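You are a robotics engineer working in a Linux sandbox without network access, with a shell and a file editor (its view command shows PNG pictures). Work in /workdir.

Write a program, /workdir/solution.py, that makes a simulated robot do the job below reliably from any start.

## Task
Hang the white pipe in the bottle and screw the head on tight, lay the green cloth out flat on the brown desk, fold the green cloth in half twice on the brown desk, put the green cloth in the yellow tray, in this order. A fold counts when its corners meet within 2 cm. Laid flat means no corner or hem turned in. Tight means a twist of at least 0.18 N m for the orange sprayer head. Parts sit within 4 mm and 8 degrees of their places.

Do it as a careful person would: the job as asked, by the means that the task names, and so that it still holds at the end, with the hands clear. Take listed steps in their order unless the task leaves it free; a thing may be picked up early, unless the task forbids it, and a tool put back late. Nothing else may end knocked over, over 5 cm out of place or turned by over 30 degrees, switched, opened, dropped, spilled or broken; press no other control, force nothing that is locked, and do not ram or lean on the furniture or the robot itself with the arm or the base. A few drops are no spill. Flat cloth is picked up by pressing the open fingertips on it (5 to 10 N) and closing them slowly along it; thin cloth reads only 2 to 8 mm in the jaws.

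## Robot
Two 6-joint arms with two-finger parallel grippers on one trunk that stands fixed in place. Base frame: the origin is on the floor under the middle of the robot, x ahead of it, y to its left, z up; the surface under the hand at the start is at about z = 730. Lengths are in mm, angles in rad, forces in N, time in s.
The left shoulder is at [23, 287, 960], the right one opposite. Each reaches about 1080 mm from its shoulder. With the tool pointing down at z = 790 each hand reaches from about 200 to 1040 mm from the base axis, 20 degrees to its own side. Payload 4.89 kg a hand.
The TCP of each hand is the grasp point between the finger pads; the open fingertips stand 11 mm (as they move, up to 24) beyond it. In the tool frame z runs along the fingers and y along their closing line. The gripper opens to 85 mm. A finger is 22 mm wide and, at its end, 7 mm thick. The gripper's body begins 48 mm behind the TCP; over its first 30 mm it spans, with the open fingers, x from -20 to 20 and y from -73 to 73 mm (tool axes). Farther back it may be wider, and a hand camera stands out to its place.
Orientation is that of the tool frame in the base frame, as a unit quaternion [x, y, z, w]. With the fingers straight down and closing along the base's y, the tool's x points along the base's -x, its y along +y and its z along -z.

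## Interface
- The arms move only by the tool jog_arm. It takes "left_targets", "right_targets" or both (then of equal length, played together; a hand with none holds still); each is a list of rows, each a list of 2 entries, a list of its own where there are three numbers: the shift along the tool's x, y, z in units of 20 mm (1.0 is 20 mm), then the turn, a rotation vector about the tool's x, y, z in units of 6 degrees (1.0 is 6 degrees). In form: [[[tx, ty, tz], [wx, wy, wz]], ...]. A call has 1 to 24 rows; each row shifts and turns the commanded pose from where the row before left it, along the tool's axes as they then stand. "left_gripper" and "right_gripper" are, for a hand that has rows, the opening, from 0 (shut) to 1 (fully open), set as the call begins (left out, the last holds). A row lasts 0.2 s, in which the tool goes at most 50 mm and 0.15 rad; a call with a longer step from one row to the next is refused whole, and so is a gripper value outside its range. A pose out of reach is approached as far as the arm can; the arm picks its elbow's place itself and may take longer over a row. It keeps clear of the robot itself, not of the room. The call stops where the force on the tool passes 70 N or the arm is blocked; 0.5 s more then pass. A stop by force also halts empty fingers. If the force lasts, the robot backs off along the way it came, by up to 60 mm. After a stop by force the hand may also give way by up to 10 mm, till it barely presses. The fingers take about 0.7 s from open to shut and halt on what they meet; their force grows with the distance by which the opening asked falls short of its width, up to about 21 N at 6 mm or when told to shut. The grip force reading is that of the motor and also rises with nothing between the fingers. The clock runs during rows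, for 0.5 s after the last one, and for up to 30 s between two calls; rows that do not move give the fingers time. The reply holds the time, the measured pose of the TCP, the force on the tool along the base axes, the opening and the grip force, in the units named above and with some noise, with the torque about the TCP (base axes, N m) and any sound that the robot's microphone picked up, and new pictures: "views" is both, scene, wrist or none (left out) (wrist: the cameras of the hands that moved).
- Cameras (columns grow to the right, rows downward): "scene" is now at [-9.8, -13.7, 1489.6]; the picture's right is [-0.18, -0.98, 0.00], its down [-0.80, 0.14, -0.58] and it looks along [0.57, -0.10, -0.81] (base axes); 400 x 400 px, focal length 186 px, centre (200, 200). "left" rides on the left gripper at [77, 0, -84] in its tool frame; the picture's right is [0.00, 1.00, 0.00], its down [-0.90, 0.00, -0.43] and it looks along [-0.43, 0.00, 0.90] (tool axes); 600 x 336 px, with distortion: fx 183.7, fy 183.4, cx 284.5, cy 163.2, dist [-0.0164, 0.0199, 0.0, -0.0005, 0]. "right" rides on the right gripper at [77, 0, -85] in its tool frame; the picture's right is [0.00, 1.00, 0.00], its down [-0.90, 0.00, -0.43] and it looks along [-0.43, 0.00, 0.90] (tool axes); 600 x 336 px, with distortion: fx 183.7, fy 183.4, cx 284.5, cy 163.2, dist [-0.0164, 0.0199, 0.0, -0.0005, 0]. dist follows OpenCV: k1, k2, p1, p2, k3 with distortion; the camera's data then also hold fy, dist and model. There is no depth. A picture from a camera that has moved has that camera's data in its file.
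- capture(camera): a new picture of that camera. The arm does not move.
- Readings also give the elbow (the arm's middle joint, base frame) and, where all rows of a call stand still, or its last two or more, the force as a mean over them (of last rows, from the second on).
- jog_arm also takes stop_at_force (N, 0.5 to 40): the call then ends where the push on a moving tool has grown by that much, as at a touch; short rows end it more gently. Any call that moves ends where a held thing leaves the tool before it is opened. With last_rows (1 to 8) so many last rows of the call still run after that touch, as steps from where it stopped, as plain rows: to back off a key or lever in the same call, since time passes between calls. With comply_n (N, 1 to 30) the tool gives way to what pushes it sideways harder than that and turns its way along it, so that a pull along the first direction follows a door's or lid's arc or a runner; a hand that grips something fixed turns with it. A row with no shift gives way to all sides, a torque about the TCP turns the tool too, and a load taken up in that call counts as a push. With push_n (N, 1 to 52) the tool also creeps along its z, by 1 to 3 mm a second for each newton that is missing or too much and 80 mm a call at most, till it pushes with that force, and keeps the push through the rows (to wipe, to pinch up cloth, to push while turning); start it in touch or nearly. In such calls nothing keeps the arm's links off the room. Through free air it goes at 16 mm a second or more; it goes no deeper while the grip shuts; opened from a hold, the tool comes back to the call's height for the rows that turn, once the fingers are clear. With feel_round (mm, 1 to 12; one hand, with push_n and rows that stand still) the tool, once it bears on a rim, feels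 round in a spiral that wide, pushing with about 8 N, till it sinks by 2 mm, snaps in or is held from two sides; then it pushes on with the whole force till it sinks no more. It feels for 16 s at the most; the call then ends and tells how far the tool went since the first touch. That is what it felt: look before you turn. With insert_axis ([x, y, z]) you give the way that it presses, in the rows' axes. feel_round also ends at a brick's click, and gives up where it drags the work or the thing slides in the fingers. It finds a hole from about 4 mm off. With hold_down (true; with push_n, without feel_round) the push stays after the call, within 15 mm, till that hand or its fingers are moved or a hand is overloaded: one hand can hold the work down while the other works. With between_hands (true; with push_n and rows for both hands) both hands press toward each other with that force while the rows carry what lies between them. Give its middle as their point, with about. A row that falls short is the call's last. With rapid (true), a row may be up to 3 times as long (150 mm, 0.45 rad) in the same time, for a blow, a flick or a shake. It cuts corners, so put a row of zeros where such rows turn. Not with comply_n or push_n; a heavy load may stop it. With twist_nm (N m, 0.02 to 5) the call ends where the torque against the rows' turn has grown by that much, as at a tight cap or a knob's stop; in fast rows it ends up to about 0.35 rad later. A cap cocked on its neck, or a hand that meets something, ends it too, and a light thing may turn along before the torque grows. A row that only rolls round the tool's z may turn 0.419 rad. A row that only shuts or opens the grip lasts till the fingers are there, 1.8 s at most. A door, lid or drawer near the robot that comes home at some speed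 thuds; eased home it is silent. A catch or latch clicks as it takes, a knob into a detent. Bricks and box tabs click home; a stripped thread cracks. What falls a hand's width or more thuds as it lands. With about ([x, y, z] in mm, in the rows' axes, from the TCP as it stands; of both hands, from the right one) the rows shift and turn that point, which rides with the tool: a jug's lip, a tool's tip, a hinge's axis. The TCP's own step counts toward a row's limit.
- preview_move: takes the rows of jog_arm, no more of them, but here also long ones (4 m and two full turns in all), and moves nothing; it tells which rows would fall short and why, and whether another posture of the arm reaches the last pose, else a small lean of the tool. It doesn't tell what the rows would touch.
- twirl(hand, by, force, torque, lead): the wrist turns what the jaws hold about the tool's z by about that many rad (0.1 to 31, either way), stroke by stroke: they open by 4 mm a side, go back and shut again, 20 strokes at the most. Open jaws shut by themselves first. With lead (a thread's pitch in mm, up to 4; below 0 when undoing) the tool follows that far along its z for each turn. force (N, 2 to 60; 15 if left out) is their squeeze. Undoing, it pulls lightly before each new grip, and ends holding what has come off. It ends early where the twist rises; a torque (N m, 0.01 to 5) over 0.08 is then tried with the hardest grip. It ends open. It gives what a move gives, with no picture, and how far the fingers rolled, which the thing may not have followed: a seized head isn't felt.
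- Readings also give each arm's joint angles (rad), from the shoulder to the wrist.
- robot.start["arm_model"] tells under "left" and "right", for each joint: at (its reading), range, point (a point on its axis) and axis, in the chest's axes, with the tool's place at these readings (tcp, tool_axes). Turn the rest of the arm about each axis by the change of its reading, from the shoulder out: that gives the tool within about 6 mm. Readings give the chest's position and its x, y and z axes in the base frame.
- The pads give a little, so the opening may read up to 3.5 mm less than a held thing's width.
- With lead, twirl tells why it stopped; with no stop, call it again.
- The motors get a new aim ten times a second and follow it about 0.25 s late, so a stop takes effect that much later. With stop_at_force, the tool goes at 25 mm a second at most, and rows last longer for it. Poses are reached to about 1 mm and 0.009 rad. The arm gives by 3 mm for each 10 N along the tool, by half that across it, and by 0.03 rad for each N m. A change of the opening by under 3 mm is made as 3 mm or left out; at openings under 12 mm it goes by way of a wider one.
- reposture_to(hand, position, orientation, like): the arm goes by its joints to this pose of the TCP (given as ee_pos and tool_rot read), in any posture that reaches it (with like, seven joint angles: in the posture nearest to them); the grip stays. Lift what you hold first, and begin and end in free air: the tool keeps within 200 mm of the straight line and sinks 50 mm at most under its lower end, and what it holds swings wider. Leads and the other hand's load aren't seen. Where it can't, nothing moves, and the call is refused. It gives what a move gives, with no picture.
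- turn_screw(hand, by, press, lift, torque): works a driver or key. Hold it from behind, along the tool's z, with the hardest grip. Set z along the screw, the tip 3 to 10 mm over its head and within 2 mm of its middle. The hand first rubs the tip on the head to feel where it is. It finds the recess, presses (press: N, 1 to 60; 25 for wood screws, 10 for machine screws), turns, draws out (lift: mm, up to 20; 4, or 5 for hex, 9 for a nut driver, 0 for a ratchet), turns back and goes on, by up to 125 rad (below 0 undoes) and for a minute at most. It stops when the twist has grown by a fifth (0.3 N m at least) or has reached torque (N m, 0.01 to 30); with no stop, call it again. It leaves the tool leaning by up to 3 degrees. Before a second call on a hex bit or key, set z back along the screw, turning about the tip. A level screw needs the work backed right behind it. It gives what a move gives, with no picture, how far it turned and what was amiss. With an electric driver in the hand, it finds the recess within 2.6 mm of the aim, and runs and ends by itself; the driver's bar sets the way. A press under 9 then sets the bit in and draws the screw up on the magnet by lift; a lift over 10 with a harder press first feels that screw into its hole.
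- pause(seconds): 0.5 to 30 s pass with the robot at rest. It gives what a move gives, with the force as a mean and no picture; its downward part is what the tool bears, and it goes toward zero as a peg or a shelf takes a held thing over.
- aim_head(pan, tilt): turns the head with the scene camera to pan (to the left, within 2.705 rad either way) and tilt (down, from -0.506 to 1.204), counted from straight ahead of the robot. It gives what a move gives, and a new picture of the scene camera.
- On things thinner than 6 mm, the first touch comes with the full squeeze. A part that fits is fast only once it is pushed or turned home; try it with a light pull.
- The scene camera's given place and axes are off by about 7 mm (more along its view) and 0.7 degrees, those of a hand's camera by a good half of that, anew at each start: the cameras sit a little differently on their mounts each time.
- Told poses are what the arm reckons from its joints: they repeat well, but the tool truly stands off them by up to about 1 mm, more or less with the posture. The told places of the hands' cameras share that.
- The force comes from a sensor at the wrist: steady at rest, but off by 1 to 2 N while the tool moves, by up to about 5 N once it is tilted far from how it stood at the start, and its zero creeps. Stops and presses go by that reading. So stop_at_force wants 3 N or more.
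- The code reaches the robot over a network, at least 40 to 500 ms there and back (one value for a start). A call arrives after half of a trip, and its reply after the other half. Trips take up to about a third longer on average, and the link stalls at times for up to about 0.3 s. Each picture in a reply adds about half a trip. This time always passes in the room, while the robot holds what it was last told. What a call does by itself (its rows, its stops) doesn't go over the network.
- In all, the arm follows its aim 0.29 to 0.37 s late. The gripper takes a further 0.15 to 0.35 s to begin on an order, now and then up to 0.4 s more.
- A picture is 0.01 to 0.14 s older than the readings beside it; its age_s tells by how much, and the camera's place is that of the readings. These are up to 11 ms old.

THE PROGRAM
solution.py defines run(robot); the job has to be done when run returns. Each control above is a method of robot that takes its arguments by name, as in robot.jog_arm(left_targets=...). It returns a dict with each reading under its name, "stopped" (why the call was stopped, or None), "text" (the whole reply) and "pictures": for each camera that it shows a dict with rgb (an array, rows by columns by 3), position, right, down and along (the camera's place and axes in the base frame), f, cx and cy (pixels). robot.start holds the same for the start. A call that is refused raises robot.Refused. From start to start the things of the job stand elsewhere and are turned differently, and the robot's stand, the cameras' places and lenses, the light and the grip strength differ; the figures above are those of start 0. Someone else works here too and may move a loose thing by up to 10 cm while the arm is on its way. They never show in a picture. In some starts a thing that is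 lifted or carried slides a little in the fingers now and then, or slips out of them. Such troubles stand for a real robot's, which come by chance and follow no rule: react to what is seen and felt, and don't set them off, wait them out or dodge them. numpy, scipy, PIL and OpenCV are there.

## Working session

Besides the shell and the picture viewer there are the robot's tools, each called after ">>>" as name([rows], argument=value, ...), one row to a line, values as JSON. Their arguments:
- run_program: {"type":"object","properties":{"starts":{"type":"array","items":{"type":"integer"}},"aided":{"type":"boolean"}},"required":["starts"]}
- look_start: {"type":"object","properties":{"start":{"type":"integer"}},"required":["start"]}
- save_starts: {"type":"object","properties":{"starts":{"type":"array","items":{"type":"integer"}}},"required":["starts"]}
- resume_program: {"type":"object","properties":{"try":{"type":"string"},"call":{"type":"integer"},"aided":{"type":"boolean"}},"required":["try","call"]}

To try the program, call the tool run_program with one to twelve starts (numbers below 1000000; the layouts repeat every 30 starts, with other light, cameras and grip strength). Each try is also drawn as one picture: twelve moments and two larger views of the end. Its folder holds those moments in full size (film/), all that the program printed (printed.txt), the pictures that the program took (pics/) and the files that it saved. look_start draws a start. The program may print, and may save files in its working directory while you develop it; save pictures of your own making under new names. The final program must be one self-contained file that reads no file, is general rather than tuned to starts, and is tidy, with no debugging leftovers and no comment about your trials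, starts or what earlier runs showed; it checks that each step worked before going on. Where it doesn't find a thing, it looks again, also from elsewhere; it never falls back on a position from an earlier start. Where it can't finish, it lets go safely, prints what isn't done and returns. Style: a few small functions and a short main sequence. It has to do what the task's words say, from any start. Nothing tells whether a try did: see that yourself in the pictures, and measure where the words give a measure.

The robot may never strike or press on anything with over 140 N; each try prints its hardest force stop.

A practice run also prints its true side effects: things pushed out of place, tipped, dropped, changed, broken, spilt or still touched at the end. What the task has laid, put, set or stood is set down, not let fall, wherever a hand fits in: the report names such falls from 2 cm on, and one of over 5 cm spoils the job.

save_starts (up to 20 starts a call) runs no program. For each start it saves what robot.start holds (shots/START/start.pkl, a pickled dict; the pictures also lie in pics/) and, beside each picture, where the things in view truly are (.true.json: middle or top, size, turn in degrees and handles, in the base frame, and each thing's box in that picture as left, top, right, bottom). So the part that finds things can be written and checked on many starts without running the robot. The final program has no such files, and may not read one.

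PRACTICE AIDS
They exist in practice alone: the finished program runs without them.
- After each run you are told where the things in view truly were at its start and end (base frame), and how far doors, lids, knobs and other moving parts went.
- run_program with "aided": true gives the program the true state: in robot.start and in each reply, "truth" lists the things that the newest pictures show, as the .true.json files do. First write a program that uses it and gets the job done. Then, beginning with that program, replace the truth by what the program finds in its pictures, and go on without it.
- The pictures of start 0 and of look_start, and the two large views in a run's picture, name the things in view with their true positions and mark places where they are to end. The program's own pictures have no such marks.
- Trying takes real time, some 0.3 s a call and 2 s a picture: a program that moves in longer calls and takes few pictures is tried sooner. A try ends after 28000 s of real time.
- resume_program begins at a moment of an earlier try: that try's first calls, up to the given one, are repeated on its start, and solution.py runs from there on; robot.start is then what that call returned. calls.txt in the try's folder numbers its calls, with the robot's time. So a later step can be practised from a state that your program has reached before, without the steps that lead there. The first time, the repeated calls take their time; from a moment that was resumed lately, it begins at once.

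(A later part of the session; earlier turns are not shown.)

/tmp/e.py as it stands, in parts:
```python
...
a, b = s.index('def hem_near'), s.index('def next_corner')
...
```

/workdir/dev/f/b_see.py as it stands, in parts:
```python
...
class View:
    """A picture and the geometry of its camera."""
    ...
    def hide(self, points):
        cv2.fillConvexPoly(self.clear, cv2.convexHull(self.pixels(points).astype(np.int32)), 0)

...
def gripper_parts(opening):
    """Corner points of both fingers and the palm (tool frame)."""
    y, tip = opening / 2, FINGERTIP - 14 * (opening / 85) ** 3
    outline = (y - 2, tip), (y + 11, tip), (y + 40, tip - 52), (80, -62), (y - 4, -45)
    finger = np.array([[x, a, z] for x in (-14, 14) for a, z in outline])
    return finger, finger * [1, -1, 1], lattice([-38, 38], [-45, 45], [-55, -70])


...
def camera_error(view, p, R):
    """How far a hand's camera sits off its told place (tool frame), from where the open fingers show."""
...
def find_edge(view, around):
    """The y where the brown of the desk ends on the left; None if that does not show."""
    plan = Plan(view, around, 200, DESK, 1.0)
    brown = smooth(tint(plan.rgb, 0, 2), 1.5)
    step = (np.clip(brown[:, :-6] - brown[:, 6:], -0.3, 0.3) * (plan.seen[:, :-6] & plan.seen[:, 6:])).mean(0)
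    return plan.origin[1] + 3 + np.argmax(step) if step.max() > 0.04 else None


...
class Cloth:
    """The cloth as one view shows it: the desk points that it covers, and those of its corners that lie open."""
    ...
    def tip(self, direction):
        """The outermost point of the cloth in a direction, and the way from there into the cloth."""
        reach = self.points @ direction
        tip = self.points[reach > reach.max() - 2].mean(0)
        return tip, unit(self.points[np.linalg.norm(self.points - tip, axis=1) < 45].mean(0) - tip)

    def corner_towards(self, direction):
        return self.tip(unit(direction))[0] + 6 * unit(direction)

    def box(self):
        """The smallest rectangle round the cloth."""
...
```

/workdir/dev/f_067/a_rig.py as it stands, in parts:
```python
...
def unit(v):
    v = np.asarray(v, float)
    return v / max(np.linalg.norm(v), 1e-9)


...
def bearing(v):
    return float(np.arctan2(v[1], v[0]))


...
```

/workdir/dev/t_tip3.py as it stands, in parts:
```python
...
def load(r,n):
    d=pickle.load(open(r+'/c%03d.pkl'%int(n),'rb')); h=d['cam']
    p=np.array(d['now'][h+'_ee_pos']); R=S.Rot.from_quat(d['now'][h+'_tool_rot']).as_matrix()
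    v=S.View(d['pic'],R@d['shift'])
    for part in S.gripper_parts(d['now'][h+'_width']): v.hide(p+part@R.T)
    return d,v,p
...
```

```bash
cd /workdir/dev; cat > t_w.py <<'E'
import sys,json,glob,numpy as np
sys.path.insert(0,'.'); import final_068 as S
from PIL import Image
def V(f,sh=None):
    j=json.load(open(f[:-4]+'.json')); j['rgb']=np.array(Image.open(f).convert('RGB')); v=S.View(j)
    R=np.column_stack([S.unit(-0.9*v.axes[1]-0.43*v.axes[2]),v.axes[0],S.unit(-0.43*v.axes[1]+0.9*v.axes[2])]); p=v.eye-R@np.array([77,0,-84.])
    if sh is None: return S.camera_error(v,p,R)
    v=S.View(j,R@sh)
    for part in S.gripper_parts(85): v.hide(p+part@R.T)
    return v
DY=dict(zip(range(600,612),[-95,-145,-45,-95,5,-145,-45,-45,-45,-45,5,5]))
for s in range(600,612):
    fs=sorted(glob.glob(f'/workdir/runs/068_start{s}/pics/*.png')); sh=V(fs[0]); fs=fs[3:]
    n=lambda q:int(fs[q].split('/')[-1][:3]); E=[]
    for k,f in enumerate(fs):
        if 'left' in f:
            pos=json.load(open(f[:-4]+'.json'))['position']
            if abs(pos[2]-1030)<4 and abs(pos[0]-520)<4 and pos[1]>400 and len(E)<2 and k<30: E.append(S.find_edge(V(f,sh),[520,pos[1]]))
        if k>4 and k+1<len(fs) and 'right' in fs[k-1] and n(k-1)-n(k-2)==1 and n(k-3)-n(k-4)==1 and 'right' in fs[k-3]:
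            v=V(f,sh); c=S.Cloth(v,v.eye); _,ahead,left,d,w=c.box()
            first,last=(c.corner_towards(q*left-ahead) for q in (1,-1)); far=c.corner_towards(ahead-left)
            v2=V(fs[k+1],sh); c2=S.Cloth(v2,v2.eye); b=c2.box(); e=DY[s]+600
            print(s,'edge err',[round(x-e) for x in E if x],'first',round(first[1]-e),'last',round(last[1]-e),'far',round(far[1]-e),'x',round(first[0]),'len %d'%w,'ang %.2f'%S.bearing(ahead),'stack w %d'%b.width,'right end',round(c2.tip(-left)[0][1]-e),'left end',round(c2.tip(left)[0][1]-e))
E
python3 t_w.py
```

```text
600 edge err [0] first 20 last -295 far -288 x 503 len 314 ang -0.01 stack w 130 right end -295 left end -167
601 edge err [2] first 15 last -299 far -304 x 504 len 320 ang -0.00 stack w 129 right end -299 left end -169
602 edge err [3] first 14 last -295 far -297 x 504 len 315 ang -0.01 stack w 129 right end -296 left end -165
603 edge err [1] first 17 last -294 far -291 x 504 len 316 ang 0.03 stack w 148 right end -298 left end -152
603 edge err [1] first 23 last -288 far -296 x 505 len 312 ang -0.01 stack w 140 right end -294 left end -156
604 edge err [-2] first 13 last -302 far -295 x 454 len 317 ang -0.00 stack w 128 right end -307 left end -179
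605 edge err [2] first 19 last -296 far -292 x 502 len 314 ang -0.00 stack w 127 right end -295 left end -167
606 edge err [2] first 15 last -296 far -301 x 503 len 311 ang -0.01 stack w 128 right end -292 left end -165
607 edge err [-2] first 14 last -300 far -300 x 504 len 313 ang -0.00 stack w 129 right end -301 left end -171
608 edge err [0] first 13 last -297 far -298 x 507 len 312 ang -0.00 stack w 129 right end -297 left end -167
609 edge err [1] first 12 last -304 far -303 x 500 len 314 ang 0.01 stack w 128 right end -300 left end -172
610 edge err [2] first 17 last -294 far -293 x 456 len 311 ang -0.00 stack w 128 right end -296 left end -163
611 edge err [-2] first 18 last -294 far -301 x 457 len 315 ang -0.04 stack w 128 right end -295 left end -167
```

```bash
cd /workdir/dev; ls ../runs | sed 's/_start.*//' | sort | uniq -c | tail -20 | awk '{printf "%s:%s ",$2,$1}'; echo; for r in 058 063 064 065 067; do for d in ../runs/${r}_start*; do python3 - $d <<'E'
import sys,re
t=' '.join(l[2:].strip() for l in open(sys.argv[1]+'/log.txt') if l.startswith('! '))
for m in re.finditer(r'w([\d.]+) (?:bite(\S+) )?arc .*? P (max.*?) t\d+ (\[.*?\])(.*?) (?:moved|AGAIN)',t): print(sys.argv[1][8:].replace('_start','/'),'w',m[1],'bite',m[2],m[3],m[4],m[5], '->',(re.findall(r'END (max\d+)',t) or [''])[0])
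E
done; done
```

```text
049:12 050:12 051:12 052:1 053:1 054:1 055:1 056:1 057:1 058:12 059:1 060:1 061:1 062:1 063:12 064:12 065:12 066:12 067:12 068:12 
058/246 w 2.3 bite 16 max8 3/-2/3 0/0/1 -2/0/8 0/1/4 [139x128 g7]  87:2/-3 83:133/-4 K6/-3 -> max226
058/247 w 2.3 bite 16 max7 1/-2/4 1/0/1 -2/0/8 0/1/7 [139x127 g7]  87:4/0 81:135/-1 K8/0 -> max9
058/248 w 2.4 bite 15 max16 3/0/6 0/2/1 -4/-2/16 0/0/9 [138x127 g7]  86:5/-6 84:134/-3 K8/-3 -> max22
058/249 w 2.4 bite 8 max20 -9/-2/3 -9/0/1 10/3/4 8/0/4 [141x127 g8]  87:-9/0 83:121/-6 K-4/-2 -> max209
058/250 w 2.4 bite 23 max37 11/-7/2 9/-4/1 0/0/19 -19/12/10 [140x134 g11]  84:7/2 82:137/-2 K1/7 -> max249
058/250 w 1.9 bite 25 max100 34/-5/3 28/-5/1 -65/-2/8 2/12/19 [142x144 g13]  79:146/-10 59:141/118 K2/-1 -> max249
058/251 w 2.4 bite 15 max10 1/-2/2 0/2/1 -1/0/11 1/0/10 [138x128 g9]  89:5/-1 83:135/0 K8/2 -> max9
058/252 w 2.3 bite 10 max30 7/-6/3 0/-6/1 1/-4/23 -10/17/5 [136x126 g7]  89:5/-3 81:135/0 K9/0 -> max25
058/253 w 2.4 bite 12 max7 -1/-3/3 -1/0/1 0/2/7 4/0/4 [140x128 g8]  86:2/1 82:133/1 K5/0 -> max10
058/254 w 2.5 bite 14 max23 5/-5/3 3/-2/1 2/-3/17 -10/10/10 [138x130 g9]  88:4/0 80:135/0 K7/0 -> max20
058/255 w 2.4 bite 13 max9 1/-2/2 0/0/1 -2/1/9 1/2/5 [138x128 g7]  87:4/2 83:134/3 K7/3 -> max10
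058/255 w 2.4 bite 10 max14 4/-3/11 -5/2/13 2/2/1 -1/-1/1 [140x132 g13]  81:6/-6 78:136/-7 K1/-11 -> max10
058/256 w 2.4 bite 13 max10 1/-3/2 0/1/1 -4/1/10 2/0/9 [138x128 g9]  87:4/-1 82:135/-2 K7/1 -> max5
058/257 w 2.3 bite 12 max12 0/-4/5 0/0/1 0/0/13 1/2/7 [140x128 g6]  89:3/1 83:133/2 K6/0 -> max221
058/257 w 2.3 bite 15 max45 2/-5/23 7/-5/3 10/-11/1 -20/21/2 [138x127 g8]  87:4/-8 84:134/-9 K8/-7 -> max221
064/302 w 2.4 bite 15 max13 3/-1/2 -1/-3/2 4/3/9 -5/0/12 [141x136 g12]  85:6/-1 81:136/-2 K5/3 -> max9
064/303 w 2.4 bite 15 max19 4/0/1 0/-2/1 3/0/7 -8/0/16 [140x135 g11]  85:8/-6 82:138/-5 K5/1 -> max11
064/304 w 2.4 bite 16 max11 4/1/7 -6/1/7 3/1/1 -2/-3/1 [139x139 g15]  83:-7/-2 78:136/-2 K-3/4 -> max12
064/308 w 2.5 bite 18 max21 4/0/8 -8/5/18 4/0/1 0/-4/2 [136x136 g10]  80:131/2 78:-8/2 K-4/9 -> max15
064/309 w 2.4 bite 18 max13 -1/-3/2 1/0/1 -3/2/13 2/1/9 [140x128 g6]  88:0/2 82:130/0 K4/0 -> max11
064/310 w 2.9 bite 18 max16 4/0/1 -1/-2/9 5/0/10 -7/1/12 [138x134 g10]  83:5/-5 81:134/-3 K-2/-2 -> max10
064/314 w 2.7 bite 14 max35 11/-5/7 0/-6/1 5/0/8 -18/11/12 [138x126 g11]  85:4/3 83:133/2 K9/7 -> max35
064/315 w 2.9 bite 20 max11 2/-5/4 1/0/2 -3/2/9 0/2/6 [138x128 g8]  85:2/7 79:132/3 K5/9 -> max9
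064/318 w 2.9 bite 12 max14 2/-1/6 0/0/1 -3/1/15 1/0/9 [136x127 g7]  87:5/0 80:135/0 K9/1 -> max12
064/322 w 2.4 bite 8 max9 1/0/2 -2/3/1 0/-1/9 1/-1/8 [137x128 g6]  88:2/-1 82:132/0 K5/-1 -> max14
067/400 w 2.4 bite 13 max12 4/3/5 -6/-3/4 4/3/1 -1/-3/1 [143x128 g11]  84:0/-9 81:132/-4 K3/-6 -> max12
067/401 w 2.3 bite 12 max5 2/1/3 0/2/1 -2/0/5 0/-3/3 [138x128 g7]  89:0/-9 82:130/-7 K4/-9 -> max8
067/402 w 2.3 bite 14 max10 4/1/9 -3/-1/10 0/2/1 0/-2/1 [140x128 g7]  86:-2/-7 79:127/-6 K0/-5 -> max10
067/422 w 2.4 bite 14 max32 10/0/2 1/-9/1 9/0/7 -20/7/7 [144x142 g15]  81:133/-8 69:3/-12 K-4/-5 -> max64
067/430 w 2.5 bite 18 max11 3/4/5 -6/-2/4 2/1/1 1/-2/3 [139x128 g8]  85:1/-8 82:131/-5 K4/-3 -> max17
067/431 w 2.5 bite 13 max13 0/-2/2 0/0/1 -4/0/14 2/1/4 [140x127 g8]  86:0/-7 83:129/-7 K1/-4 -> max9
067/433 w 2.3 bite 13 max14 3/-1/3 -7/-2/5 3/6/1 0/-3/1 [136x134 g13]  85:0/-9 84:130/-9 K-6/0 -> max21
067/434 w 2.4 bite 16 max27 2/-3/16 4/-6/5 6/-3/1 -13/14/3 [138x127 g7]  86:-1/-9 84:128/-9 K1/-11 -> max29
067/436 w 2.4 bite 14 max8 0/-1/6 -2/-1/1 -1/1/9 3/0/6 [140x128 g8]  88:-2/-1 82:129/-6 K1/-3 -> max8
067/438 w 2.3 bite 16 max20 -6/2/19 0/2/10 2/-5/2 2/0/1 [138x128 g6]  86:-1/-7 81:129/-9 K1/-7 -> max10
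067/448 w 2.7 bite 16 max7 -2/-1/6 -1/1/4 1/-1/3 1/2/1 [138x128 g6]  85:-5/-7 83:125/-7 K-2/-6 -> max16
```

```bash
cmp /workdir/solution.py /workdir/dev/final_068.py && echo same
```

```text
same
```

>>> run_program(starts=[612,613,614,615,616,617,618,619,620,621,622,623])

```text
start 612: the program ran to its end; ended at 876 s after 387 calls; force stops 0; side effects: none; picture: runs/069_start612/film.png
truly, at the start (base frame, mm): small bottle middle [555.0, -285.0, 809.0], turned 81.0 degrees; suction pipe middle [586.0, -434.0, 741.0], turned 81.0 degrees; orange sprayer head middle [651.0, -317.0, 764.0], turned 81.0 degrees; green cloth middle [639.0, 293.0, 754.0], its own corners [[671.0, 287.0, 731.0], [678.0, 211.0, 742.0], [621.0, 201.0, 736.0], [672.0, 389.0, 736.0]], 20% lying open; brown desk top [713.0, -45.0, 730.0], turned -90.0 degrees; round tray top [597.0, -373.0, 734.0], turned 81.0 degrees; yellow tray middle [597.0, -373.0, 756.0], turned 81.0 degrees
truly, at the end (base frame, mm): small bottle middle [553.0, -283.0, 809.0], turned 78.0 degrees; suction pipe middle [552.0, -283.0, 823.0], turned -64.0 degrees; orange sprayer head middle [568.0, -288.0, 902.0], turned 162.0 degrees; green cloth middle [598.0, -393.0, 738.0], its own corners [[676.0, -342.0, 745.0], [680.0, -340.0, 745.0], [685.0, -340.0, 738.0], [674.0, -335.0, 739.0]], 27% lying open; brown desk top [713.0, -45.0, 730.0], turned -90.0 degrees; round tray top [596.0, -372.0, 734.0], turned 80.0 degrees

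start 613: the program ran to its end; ended at 1596 s after 616 calls; force stops 0; side effects: none; picture: runs/069_start613/film.png
truly, at the start (base frame, mm): small bottle middle [652.0, -375.0, 809.0], turned 79.0 degrees; suction pipe middle [677.0, -525.0, 741.0], turned 79.0 degrees; orange sprayer head middle [747.0, -411.0, 764.0], turned 79.0 degrees; green cloth middle [632.0, 117.0, 747.0], its own corners [[664.0, 131.0, 731.0], [702.0, 34.0, 758.0], [634.0, 27.0, 731.0], [644.0, 222.0, 732.0]], 22% lying open; brown desk top [613.0, -145.0, 730.0], turned -90.0 degrees; round tray top [690.0, -465.0, 734.0], turned 79.0 degrees; yellow tray middle [690.0, -465.0, 756.0], turned 79.0 degrees
truly, at the end (base frame, mm): small bottle middle [655.0, -375.0, 809.0], turned 76.0 degrees; suction pipe middle [656.0, -375.0, 823.0], turned -68.0 degrees; orange sprayer head middle [669.0, -379.0, 902.0], turned 162.0 degrees; green cloth middle [528.0, 291.0, 748.0], its own corners [[489.0, 343.0, 731.0], [540.0, 136.0, 731.0], [524.0, 353.0, 731.0], [521.0, 434.0, 736.0]], 36% lying open; brown desk top [613.0, -145.0, 730.0], turned -90.0 degrees; round tray top [693.0, -463.0, 734.0], turned 78.0 degrees
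Not done (no corner of the cloth would come out): lay out, fold and put away the cloth

start 614: the program ran to its end; ended at 1300 s after 502 calls; force stops 0; side effects: none; picture: runs/069_start614/film.png
truly, at the start (base frame, mm): small bottle middle [813.0, -188.0, 809.0], turned 10.0 degrees; suction pipe middle [682.0, -265.0, 741.0], turned 10.0 degrees; orange sprayer head middle [814.0, -289.0, 764.0], turned 10.0 degrees; green cloth middle [648.0, 342.0, 751.0], its own corners [[664.0, 322.0, 731.0], [677.0, 253.0, 740.0], [669.0, 350.0, 776.0], [697.0, 434.0, 731.0]], 23% lying open; brown desk top [713.0, 5.0, 730.0], turned -90.0 degrees; round tray top [743.0, -255.0, 734.0], turned 10.0 degrees; yellow tray middle [743.0, -255.0, 756.0], turned 10.0 degrees
truly, at the end (base frame, mm): small bottle middle [806.0, -181.0, 809.0], turned 16.0 degrees; orange sprayer head middle [821.0, -185.0, 902.0], turned 165.0 degrees; green cloth middle [728.0, -259.0, 741.0], its own corners [[798.0, -322.0, 741.0], [802.0, -316.0, 738.0], [803.0, -324.0, 735.0], [804.0, -303.0, 735.0]], 26% lying open; brown desk top [713.0, 5.0, 730.0], turned -90.0 degrees; round tray top [738.0, -252.0, 734.0], turned 12.0 degrees

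start 615: the program ran to its end; ended at 730 s after 342 calls; force stops 0; side effects: none; picture: runs/069_start615/film.png
truly, at the start (base frame, mm): small bottle middle [771.0, -363.0, 809.0], turned -34.0 degrees; suction pipe middle [623.0, -328.0, 741.0], turned -34.0 degrees; orange sprayer head middle [702.0, -437.0, 764.0], turned -34.0 degrees; green cloth middle [657.0, 350.0, 756.0], its own corners [[699.0, 347.0, 740.0], [696.0, 268.0, 737.0], [587.0, 325.0, 821.0], [729.0, 422.0, 732.0]], 20% lying open; brown desk top [713.0, 5.0, 730.0], turned -90.0 degrees; round tray top [674.0, -364.0, 734.0], turned -34.0 degrees; yellow tray middle [674.0, -364.0, 756.0], turned -34.0 degrees
truly, at the end (base frame, mm): small bottle middle [767.0, -363.0, 809.0], turned -36.0 degrees; orange sprayer head middle [781.0, -371.0, 902.0], turned 152.0 degrees; green cloth middle [647.0, -354.0, 738.0], its own corners [[652.0, -453.0, 747.0], [649.0, -431.0, 741.0], [656.0, -453.0, 736.0], [649.0, -431.0, 738.0]], 27% lying open; brown desk top [713.0, 5.0, 730.0], turned -90.0 degrees; round tray top [669.0, -362.0, 734.0], turned -35.0 degrees

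start 616: the program ran to its end; ended at 753 s after 323 calls; force stops 0; side effects: none; picture: runs/069_start616/film.png
truly, at the start (base frame, mm): small bottle middle [575.0, -209.0, 809.0], turned 53.0 degrees; suction pipe middle [532.0, -354.0, 741.0], turned 53.0 degrees; orange sprayer head middle [645.0, -282.0, 764.0], turned 53.0 degrees; green cloth middle [589.0, 210.0, 751.0], its own corners [[639.0, 219.0, 738.0], [649.0, 124.0, 746.0], [570.0, 116.0, 731.0], [620.0, 317.0, 732.0]], 25% lying open; brown desk top [663.0, -95.0, 730.0], turned -90.0 degrees; round tray top [570.0, -306.0, 734.0], turned 53.0 degrees; yellow tray middle [570.0, -306.0, 756.0], turned 53.0 degrees
truly, at the end (base frame, mm): small bottle middle [575.0, -211.0, 809.0], turned 49.0 degrees; orange sprayer head middle [590.0, -215.0, 902.0], turned 162.0 degrees; green cloth middle [564.0, -333.0, 738.0], its own corners [[662.0, -328.0, 741.0], [654.0, -331.0, 752.0], [663.0, -326.0, 735.0], [667.0, -329.0, 737.0]], 28% lying open; brown desk top [663.0, -95.0, 730.0], turned -90.0 degrees; round tray top [568.0, -307.0, 734.0], turned 51.0 degrees; yellow tray middle [568.0, -307.0, 756.0], turned 51.0 degrees

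start 617: the program ran to its end; ended at 887 s after 354 calls; force stops 0; side effects: none; picture: runs/069_start617/film.png
truly, at the start (base frame, mm): small bottle middle [739.0, -345.0, 809.0], turned 75.0 degrees; suction pipe middle [755.0, -495.0, 741.0], turned 75.0 degrees; orange sprayer head middle [832.0, -385.0, 764.0], turned 75.0 degrees; green cloth middle [645.0, 240.0, 753.0], its own corners [[684.0, 232.0, 735.0], [671.0, 153.0, 751.0], [582.0, 179.0, 767.0], [693.0, 342.0, 732.0]], 23% lying open; brown desk top [663.0, -95.0, 730.0], turned -90.0 degrees; round tray top [772.0, -436.0, 734.0], turned 75.0 degrees; yellow tray middle [772.0, -436.0, 756.0], turned 75.0 degrees
truly, at the end (base frame, mm): small bottle middle [737.0, -345.0, 809.0], turned 63.0 degrees; suction pipe middle [736.0, -345.0, 823.0], turned -77.0 degrees; orange sprayer head middle [751.0, -351.0, 902.0], turned 156.0 degrees; green cloth middle [767.0, -467.0, 740.0], its own corners [[855.0, -428.0, 738.0], [851.0, -433.0, 741.0], [858.0, -420.0, 735.0], [856.0, -426.0, 737.0]], 26% lying open; brown desk top [663.0, -95.0, 730.0], turned -90.0 degrees; round tray top [765.0, -437.0, 734.0], turned 72.0 degrees

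start 618: the program ran to its end; ended at 822 s after 358 calls; force stops 1, the hardest at 70 N; side effects: none; picture: runs/069_start618/film.png
truly, at the start (base frame, mm): small bottle middle [649.0, -154.0, 809.0], turned 137.0 degrees; suction pipe middle [789.0, -211.0, 741.0], turned 137.0 degrees; orange sprayer head middle [728.0, -92.0, 764.0], turned 137.0 degrees; green cloth middle [617.0, 284.0, 753.0], its own corners [[675.0, 263.0, 750.0], [654.0, 193.0, 740.0], [570.0, 248.0, 731.0], [677.0, 356.0, 744.0]], 19% lying open; brown desk top [713.0, 5.0, 730.0], turned -90.0 degrees; round tray top [745.0, -169.0, 734.0], turned 137.0 degrees; yellow tray middle [745.0, -169.0, 756.0], turned 137.0 degrees
truly, at the end (base frame, mm): small bottle middle [647.0, -149.0, 809.0], turned 135.0 degrees; orange sprayer head middle [634.0, -142.0, 902.0], turned -28.0 degrees; green cloth middle [770.0, -184.0, 739.0], its own corners [[764.0, -87.0, 740.0], [763.0, -88.0, 743.0], [770.0, -83.0, 735.0], [772.0, -86.0, 737.0]], 26% lying open; brown desk top [713.0, 5.0, 730.0], turned -90.0 degrees; round tray top [744.0, -165.0, 734.0], turned 136.0 degrees

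start 619: the program ran to its end; ended at 692 s after 344 calls; force stops 0; side effects: none; picture: runs/069_start619/film.png
truly, at the start (base frame, mm): small bottle middle [531.0, -319.0, 809.0], turned 163.0 degrees; suction pipe middle [682.0, -309.0, 741.0], turned 163.0 degrees; orange sprayer head middle [575.0, -228.0, 764.0], turned 163.0 degrees; green cloth middle [713.0, 117.0, 752.0], its own corners [[739.0, 114.0, 731.0], [787.0, 48.0, 741.0], [671.0, 88.0, 763.0], [726.0, 228.0, 732.0]], 21% lying open; brown desk top [713.0, -145.0, 730.0], turned -90.0 degrees; round tray top [624.0, -290.0, 734.0], turned 163.0 degrees; yellow tray middle [624.0, -290.0, 756.0], turned 163.0 degrees
truly, at the end (base frame, mm): small bottle middle [529.0, -316.0, 809.0], turned 161.0 degrees; orange sprayer head middle [514.0, -315.0, 902.0], turned -6.0 degrees; green cloth middle [642.0, -288.0, 745.0], its own corners [[605.0, -203.0, 739.0], [608.0, -202.0, 742.0], [612.0, -202.0, 735.0], [610.0, -203.0, 736.0]], 24% lying open; brown desk top [713.0, -145.0, 730.0], turned -90.0 degrees; round tray top [623.0, -288.0, 734.0], turned 162.0 degrees; yellow tray middle [623.0, -288.0, 756.0], turned 162.0 degrees

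start 620: the program ran to its end; ended at 838 s after 383 calls; force stops 0; side effects: none; picture: runs/069_start620/film.png
truly, at the start (base frame, mm): small bottle middle [558.0, -339.0, 809.0], turned 92.0 degrees; suction pipe middle [616.0, -479.0, 741.0], turned 92.0 degrees; orange sprayer head middle [658.0, -351.0, 764.0], turned 92.0 degrees; green cloth middle [683.0, 246.0, 750.0], its own corners [[719.0, 254.0, 732.0], [744.0, 173.0, 754.0], [639.0, 213.0, 751.0], [692.0, 352.0, 732.0]], 22% lying open; brown desk top [713.0, -45.0, 730.0], turned -90.0 degrees; round tray top [615.0, -417.0, 734.0], turned 92.0 degrees; yellow tray middle [615.0, -417.0, 756.0], turned 92.0 degrees
truly, at the end (base frame, mm): small bottle middle [557.0, -338.0, 809.0], turned 90.0 degrees; suction pipe middle [556.0, -338.0, 823.0], turned -65.0 degrees; orange sprayer head middle [571.0, -343.0, 902.0], turned 161.0 degrees; green cloth middle [624.0, -438.0, 738.0], its own corners [[704.0, -387.0, 753.0], [704.0, -385.0, 748.0], [707.0, -387.0, 741.0], [701.0, -380.0, 735.0]], 26% lying open; brown desk top [713.0, -45.0, 730.0], turned -90.0 degrees; round tray top [615.0, -417.0, 734.0], turned 90.0 degrees

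start 621: the program ran to its end; ended at 677 s after 322 calls; force stops 0; side effects: none; picture: runs/069_start621/film.png
truly, at the start (base frame, mm): small bottle middle [798.0, -324.0, 809.0], turned -1.0 degrees; suction pipe middle [655.0, -376.0, 741.0], turned -1.0 degrees; orange sprayer head middle [780.0, -424.0, 764.0], turned -1.0 degrees; green cloth middle [615.0, 275.0, 753.0], its own corners [[646.0, 264.0, 731.0], [611.0, 183.0, 747.0], [531.0, 245.0, 750.0], [693.0, 351.0, 732.0]], 22% lying open; brown desk top [713.0, -45.0, 730.0], turned -90.0 degrees; round tray top [717.0, -378.0, 734.0], turned -1.0 degrees; yellow tray middle [717.0, -378.0, 756.0], turned -1.0 degrees
truly, at the end (base frame, mm): small bottle middle [794.0, -329.0, 809.0], turned -3.0 degrees; suction pipe middle [794.0, -328.0, 823.0], turned -68.0 degrees; orange sprayer head middle [808.0, -335.0, 902.0], turned 155.0 degrees; green cloth middle [694.0, -386.0, 741.0], its own corners [[749.0, -463.0, 743.0], [745.0, -462.0, 744.0], [751.0, -455.0, 735.0], [754.0, -461.0, 736.0]], 26% lying open; brown desk top [713.0, -45.0, 730.0], turned -90.0 degrees; round tray top [713.0, -379.0, 734.0], turned -2.0 degrees

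start 622: the program ran to its end; ended at 661 s after 310 calls; force stops 0; side effects: none; picture: runs/069_start622/film.png
truly, at the start (base frame, mm): small bottle middle [599.0, -270.0, 809.0], turned 2.0 degrees; suction pipe middle [460.0, -330.0, 741.0], turned 2.0 degrees; orange sprayer head middle [588.0, -370.0, 764.0], turned 2.0 degrees; green cloth middle [502.0, 240.0, 752.0], its own corners [[529.0, 237.0, 731.0], [565.0, 159.0, 745.0], [462.0, 174.0, 771.0], [521.0, 348.0, 731.0]], 22% lying open; brown desk top [613.0, -45.0, 730.0], turned -90.0 degrees; round tray top [521.0, -328.0, 734.0], turned 2.0 degrees; yellow tray middle [521.0, -328.0, 756.0], turned 2.0 degrees
truly, at the end (base frame, mm): small bottle middle [596.0, -269.0, 809.0], turned 4.0 degrees; orange sprayer head middle [611.0, -274.0, 902.0], turned 161.0 degrees; green cloth middle [495.0, -344.0, 738.0], its own corners [[569.0, -408.0, 737.0], [567.0, -405.0, 748.0], [570.0, -406.0, 735.0], [569.0, -410.0, 736.0]], 26% lying open; brown desk top [613.0, -45.0, 730.0], turned -90.0 degrees; round tray top [518.0, -328.0, 734.0], turned 3.0 degrees; yellow tray middle [518.0, -328.0, 756.0], turned 3.0 degrees

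start 623: the program ran to its end; ended at 1018 s after 444 calls; force stops 0; side effects: none; picture: runs/069_start623/film.png
truly, at the start (base frame, mm): small bottle middle [684.0, -283.0, 809.0], turned -89.0 degrees; suction pipe middle [629.0, -142.0, 741.0], turned -89.0 degrees; orange sprayer head middle [584.0, -269.0, 764.0], turned -89.0 degrees; green cloth middle [662.0, 330.0, 754.0], its own corners [[696.0, 330.0, 731.0], [726.0, 258.0, 738.0], [620.0, 336.0, 776.0], [694.0, 424.0, 731.0]], 21% lying open; brown desk top [663.0, 5.0, 730.0], turned -90.0 degrees; round tray top [629.0, -204.0, 734.0], turned -89.0 degrees; yellow tray middle [629.0, -204.0, 756.0], turned -89.0 degrees
truly, at the end (base frame, mm): small bottle middle [684.0, -283.0, 809.0], turned -89.0 degrees; orange sprayer head middle [696.0, -292.0, 902.0], turned 145.0 degrees; green cloth middle [628.0, -189.0, 745.0], its own corners [[551.0, -242.0, 744.0], [574.0, -230.0, 743.0], [552.0, -243.0, 735.0], [562.0, -246.0, 735.0]], 24% lying open; brown desk top [663.0, 5.0, 730.0], turned -90.0 degrees; round tray top [628.0, -203.0, 734.0], turned -89.0 degrees; yellow tray middle [628.0, -203.0, 756.0], turned -89.0 degrees
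```

```bash
cat > /workdir/dev/mx.py <<'E'
import numpy as np, itertools,sys,re,json
for l in sys.stdin:
    k,v=l.split(':'); v=np.array(json.loads(v))
    P=list(itertools.combinations(v,2))
    print(k,'3D %.1f'%max(np.linalg.norm(a-b) for a,b in P),'plan %.1f'%max(np.linalg.norm((a-b)[:2]) for a,b in P),' 01 %.0f 23 %.0f 02 %.0f 13 %.0f 03 %.0f 12 %.0f'%tuple(np.linalg.norm(v[a]-v[b]) for a,b in ((0,1),(2,3),(0,2),(1,3),(0,3),(1,2))))
E
python3 /workdir/dev/mx.py <<'E'
612:[[676,-342,745],[680,-340,745],[685,-340,738],[674,-335,739]]
614:[[798,-322,741],[802,-316,738],[803,-324,735],[804,-303,735]]
615:[[652,-453,747],[649,-431,741],[656,-453,736],[649,-431,738]]
616:[[662,-328,741],[654,-331,752],[663,-326,735],[667,-329,737]]
617:[[855,-428,738],[851,-433,741],[858,-420,735],[856,-426,737]]
618:[[764,-87,740],[763,-88,743],[770,-83,735],[772,-86,737]]
619:[[605,-203,739],[608,-202,742],[612,-202,735],[610,-203,736]]
620:[[704,-387,753],[704,-385,748],[707,-387,741],[701,-380,735]]
621:[[749,-463,743],[745,-462,744],[751,-455,735],[754,-461,736]]
622:[[569,-408,737],[567,-405,748],[570,-406,735],[569,-410,736]]
623:[[551,-242,744],[574,-230,743],[552,-243,735],[562,-246,735]]
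E
cd /workdir/dev; for s in 612 613 614 615 616 617 618 619 620 621 622 623; do echo $s $(ls ../runs/069_start$s/pics | grep png | tail -18 | sed 's/.png//; s/_left/l/; s/_right/r/' ); done; python3 t_fin.py 200 0.55 8 069/613/17:81
```

```text
612 3D 12.1 plan 12.1  01 4 23 12 02 12 13 10 03 9 12 9
614 3D 21.0 plan 21.0  01 8 23 21 02 8 13 13 03 21 12 9
615 3D 24.0 plan 23.1  01 23 23 23 02 12 13 3 03 24 12 24
616 3D 19.9 plan 13.2  01 14 23 5 02 6 13 20 03 6 12 20
617 3D 15.9 plan 14.8  01 7 23 7 02 9 13 9 03 2 12 16
618 3D 11.7 plan 9.2  01 3 23 4 02 9 13 11 03 9 12 12
619 3D 8.1 plan 7.1  01 4 23 2 02 8 13 6 03 6 12 8
620 3D 19.5 plan 9.2  01 5 23 11 02 12 13 14 03 20 12 8
621 3D 12.9 plan 9.2  01 4 23 7 02 11 13 12 03 9 12 13
622 3D 13.4 plan 5.4  01 12 23 4 02 3 13 13 03 2 12 13
623 3D 26.8 plan 25.9  01 26 23 10 02 9 13 22 03 15 12 27
612 259r 265r 279r 294l 303l 305l 306r 329l 330r 346l 368l 376l 379r 392r 395l 421l 427r 439r
613 576l 578l 590l 592l 594l 604l 607l 609l 620l 622l 634l 636l 647l 649l 658l 661l 668r 679r
614 384r 399l 417l 419l 428l 430l 431r 454l 455r 470l 491l 500l 503r 515r 518l 543l 548r 561r
615 209r 225l 244l 246l 254l 257l 258r 281l 282r 299l 320l 329l 332r 344r 348l 373l 378r 391r
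616 186l 195r 210r 226l 235l 237l 238r 262l 263r 279l 301l 309l 312r 325r 328l 354l 360r 372r
617 224r 239l 258l 260l 269l 271l 272r 296l 297r 313l 334l 343l 346r 359r 362l 388l 393r 407r
618 222r 240l 259l 261l 270l 272l 273r 296l 297r 314l 335l 343l 346r 359r 362l 389l 394r 407r
619 207l 216r 230r 246l 254l 257l 258r 281l 282r 299l 320l 329l 332r 345r 348l 373l 379r 391r
620 259l 278l 280l 289l 291l 292r 315l 316r 333l 354l 362l 370l 373r 385r 388l 415l 420r 433r
621 182l 191r 206r 222l 231l 233l 234r 258l 259r 275l 297l 305l 309r 321r 325l 350l 355r 368r
622 168l 178r 193r 208l 217l 219l 220r 244l 245r 262l 283l 292l 295r 308r 311l 337l 342r 355r
623 323r 338r 355l 357l 366l 368l 369r 392l 393r 409l 430l 438l 441r 454r 457l 482l 487r 498r
```

View /workdir/tmp/m.png

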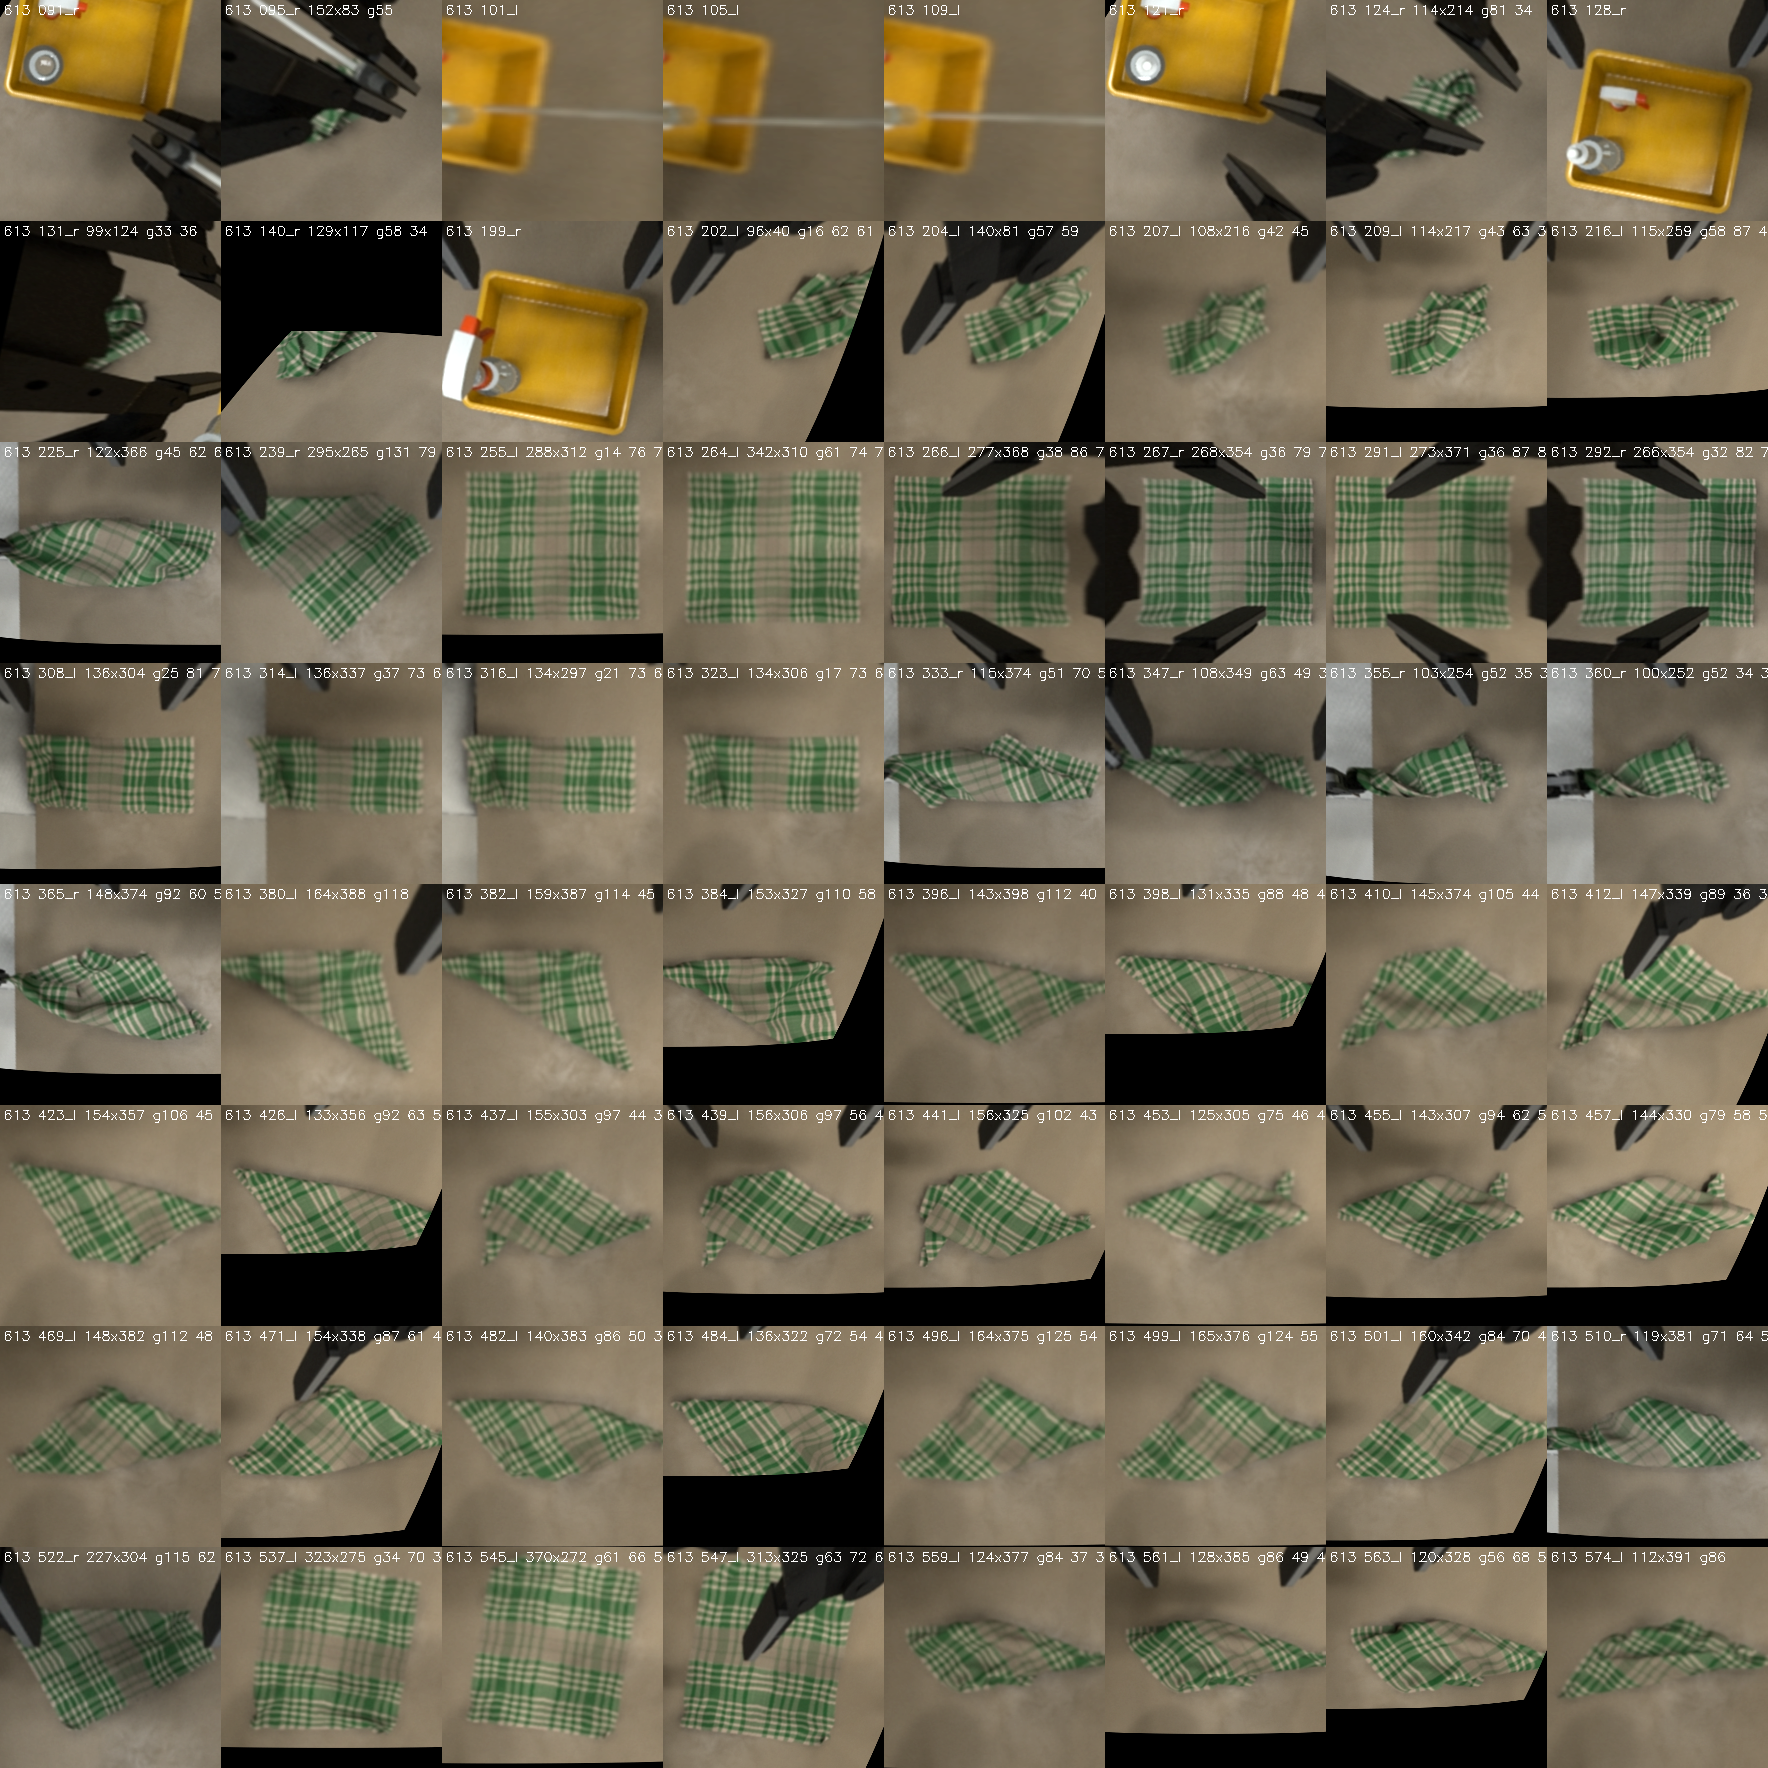

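```bash
cd /workdir/dev; python3 t_fin.py 180 1.0 5 069/614/454,455,470,491,543 069/615/281,282,299,320,373 069/623/392,393,409,430,482 069/613/291,292,308,314,316 069/616/262,263,279,301,354; cp ../tmp/m.png ../tmp/m1.png; python3 t_fin.py 100 2.2 4 069/614/491,518,543,548 069/615/320,348,373,378 069/623/430,457,482,487 069/620/354,388,415,420; cp ../tmp/m.png ../tmp/m2.png; sed -i "s/^DY=.*/DY=dict(zip(range(600,624),[-95,-145,-45,-95,5,-145,-45,-45,-45,-45,5,5,-45,-145,5,5,-95,-95,5,-145,-45,-45,-45,5]))/; s/^for s in range(600,612)/for s in range(612,624)/; s/068_start/069_start/" t_w.py; python3 t_w.py
```

```text
612 edge err [-1] first 14 last -301 far -298 x 502 len 315 ang 0.01 stack w 131 right end -302 left end -172
613 edge err [1] first 8 last -286 far -286 x 525 len 306 ang -0.03 stack w 335 right end -286 left end 47
614 edge err [-1] first 19 last -292 far -297 x 452 len 312 ang -0.01 stack w 144 right end -300 left end -159
615 edge err [-1] first 17 last -302 far -302 x 456 len 319 ang -0.01 stack w 128 right end -302 left end -171
616 edge err [2] first 21 last -293 far -292 x 504 len 313 ang -0.00 stack w 127 right end -296 left end -164
617 edge err [0] first 17 last -298 far -298 x 506 len 313 ang -0.00 stack w 130 right end -303 left end -169
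618 edge err [0] first 16 last -292 far -297 x 452 len 314 ang -0.03 stack w 128 right end -294 left end -168
619 edge err [2] first 17 last -300 far -296 x 500 len 316 ang 0.01 stack w 130 right end -296 left end -169
620 edge err [2] first 16 last -294 far -297 x 505 len 313 ang -0.00 stack w 128 right end -294 left end -166
621 edge err [1] first 17 last -298 far -296 x 502 len 314 ang -0.00 stack w 128 right end -299 left end -167
622 edge err [-2] first 16 last -297 far -297 x 507 len 311 ang -0.00 stack w 127 right end -301 left end -171
623 edge err [0] first 19 last -293 far -306 x 456 len 321 ang -0.03 stack w 140 right end -300 left end -162
```

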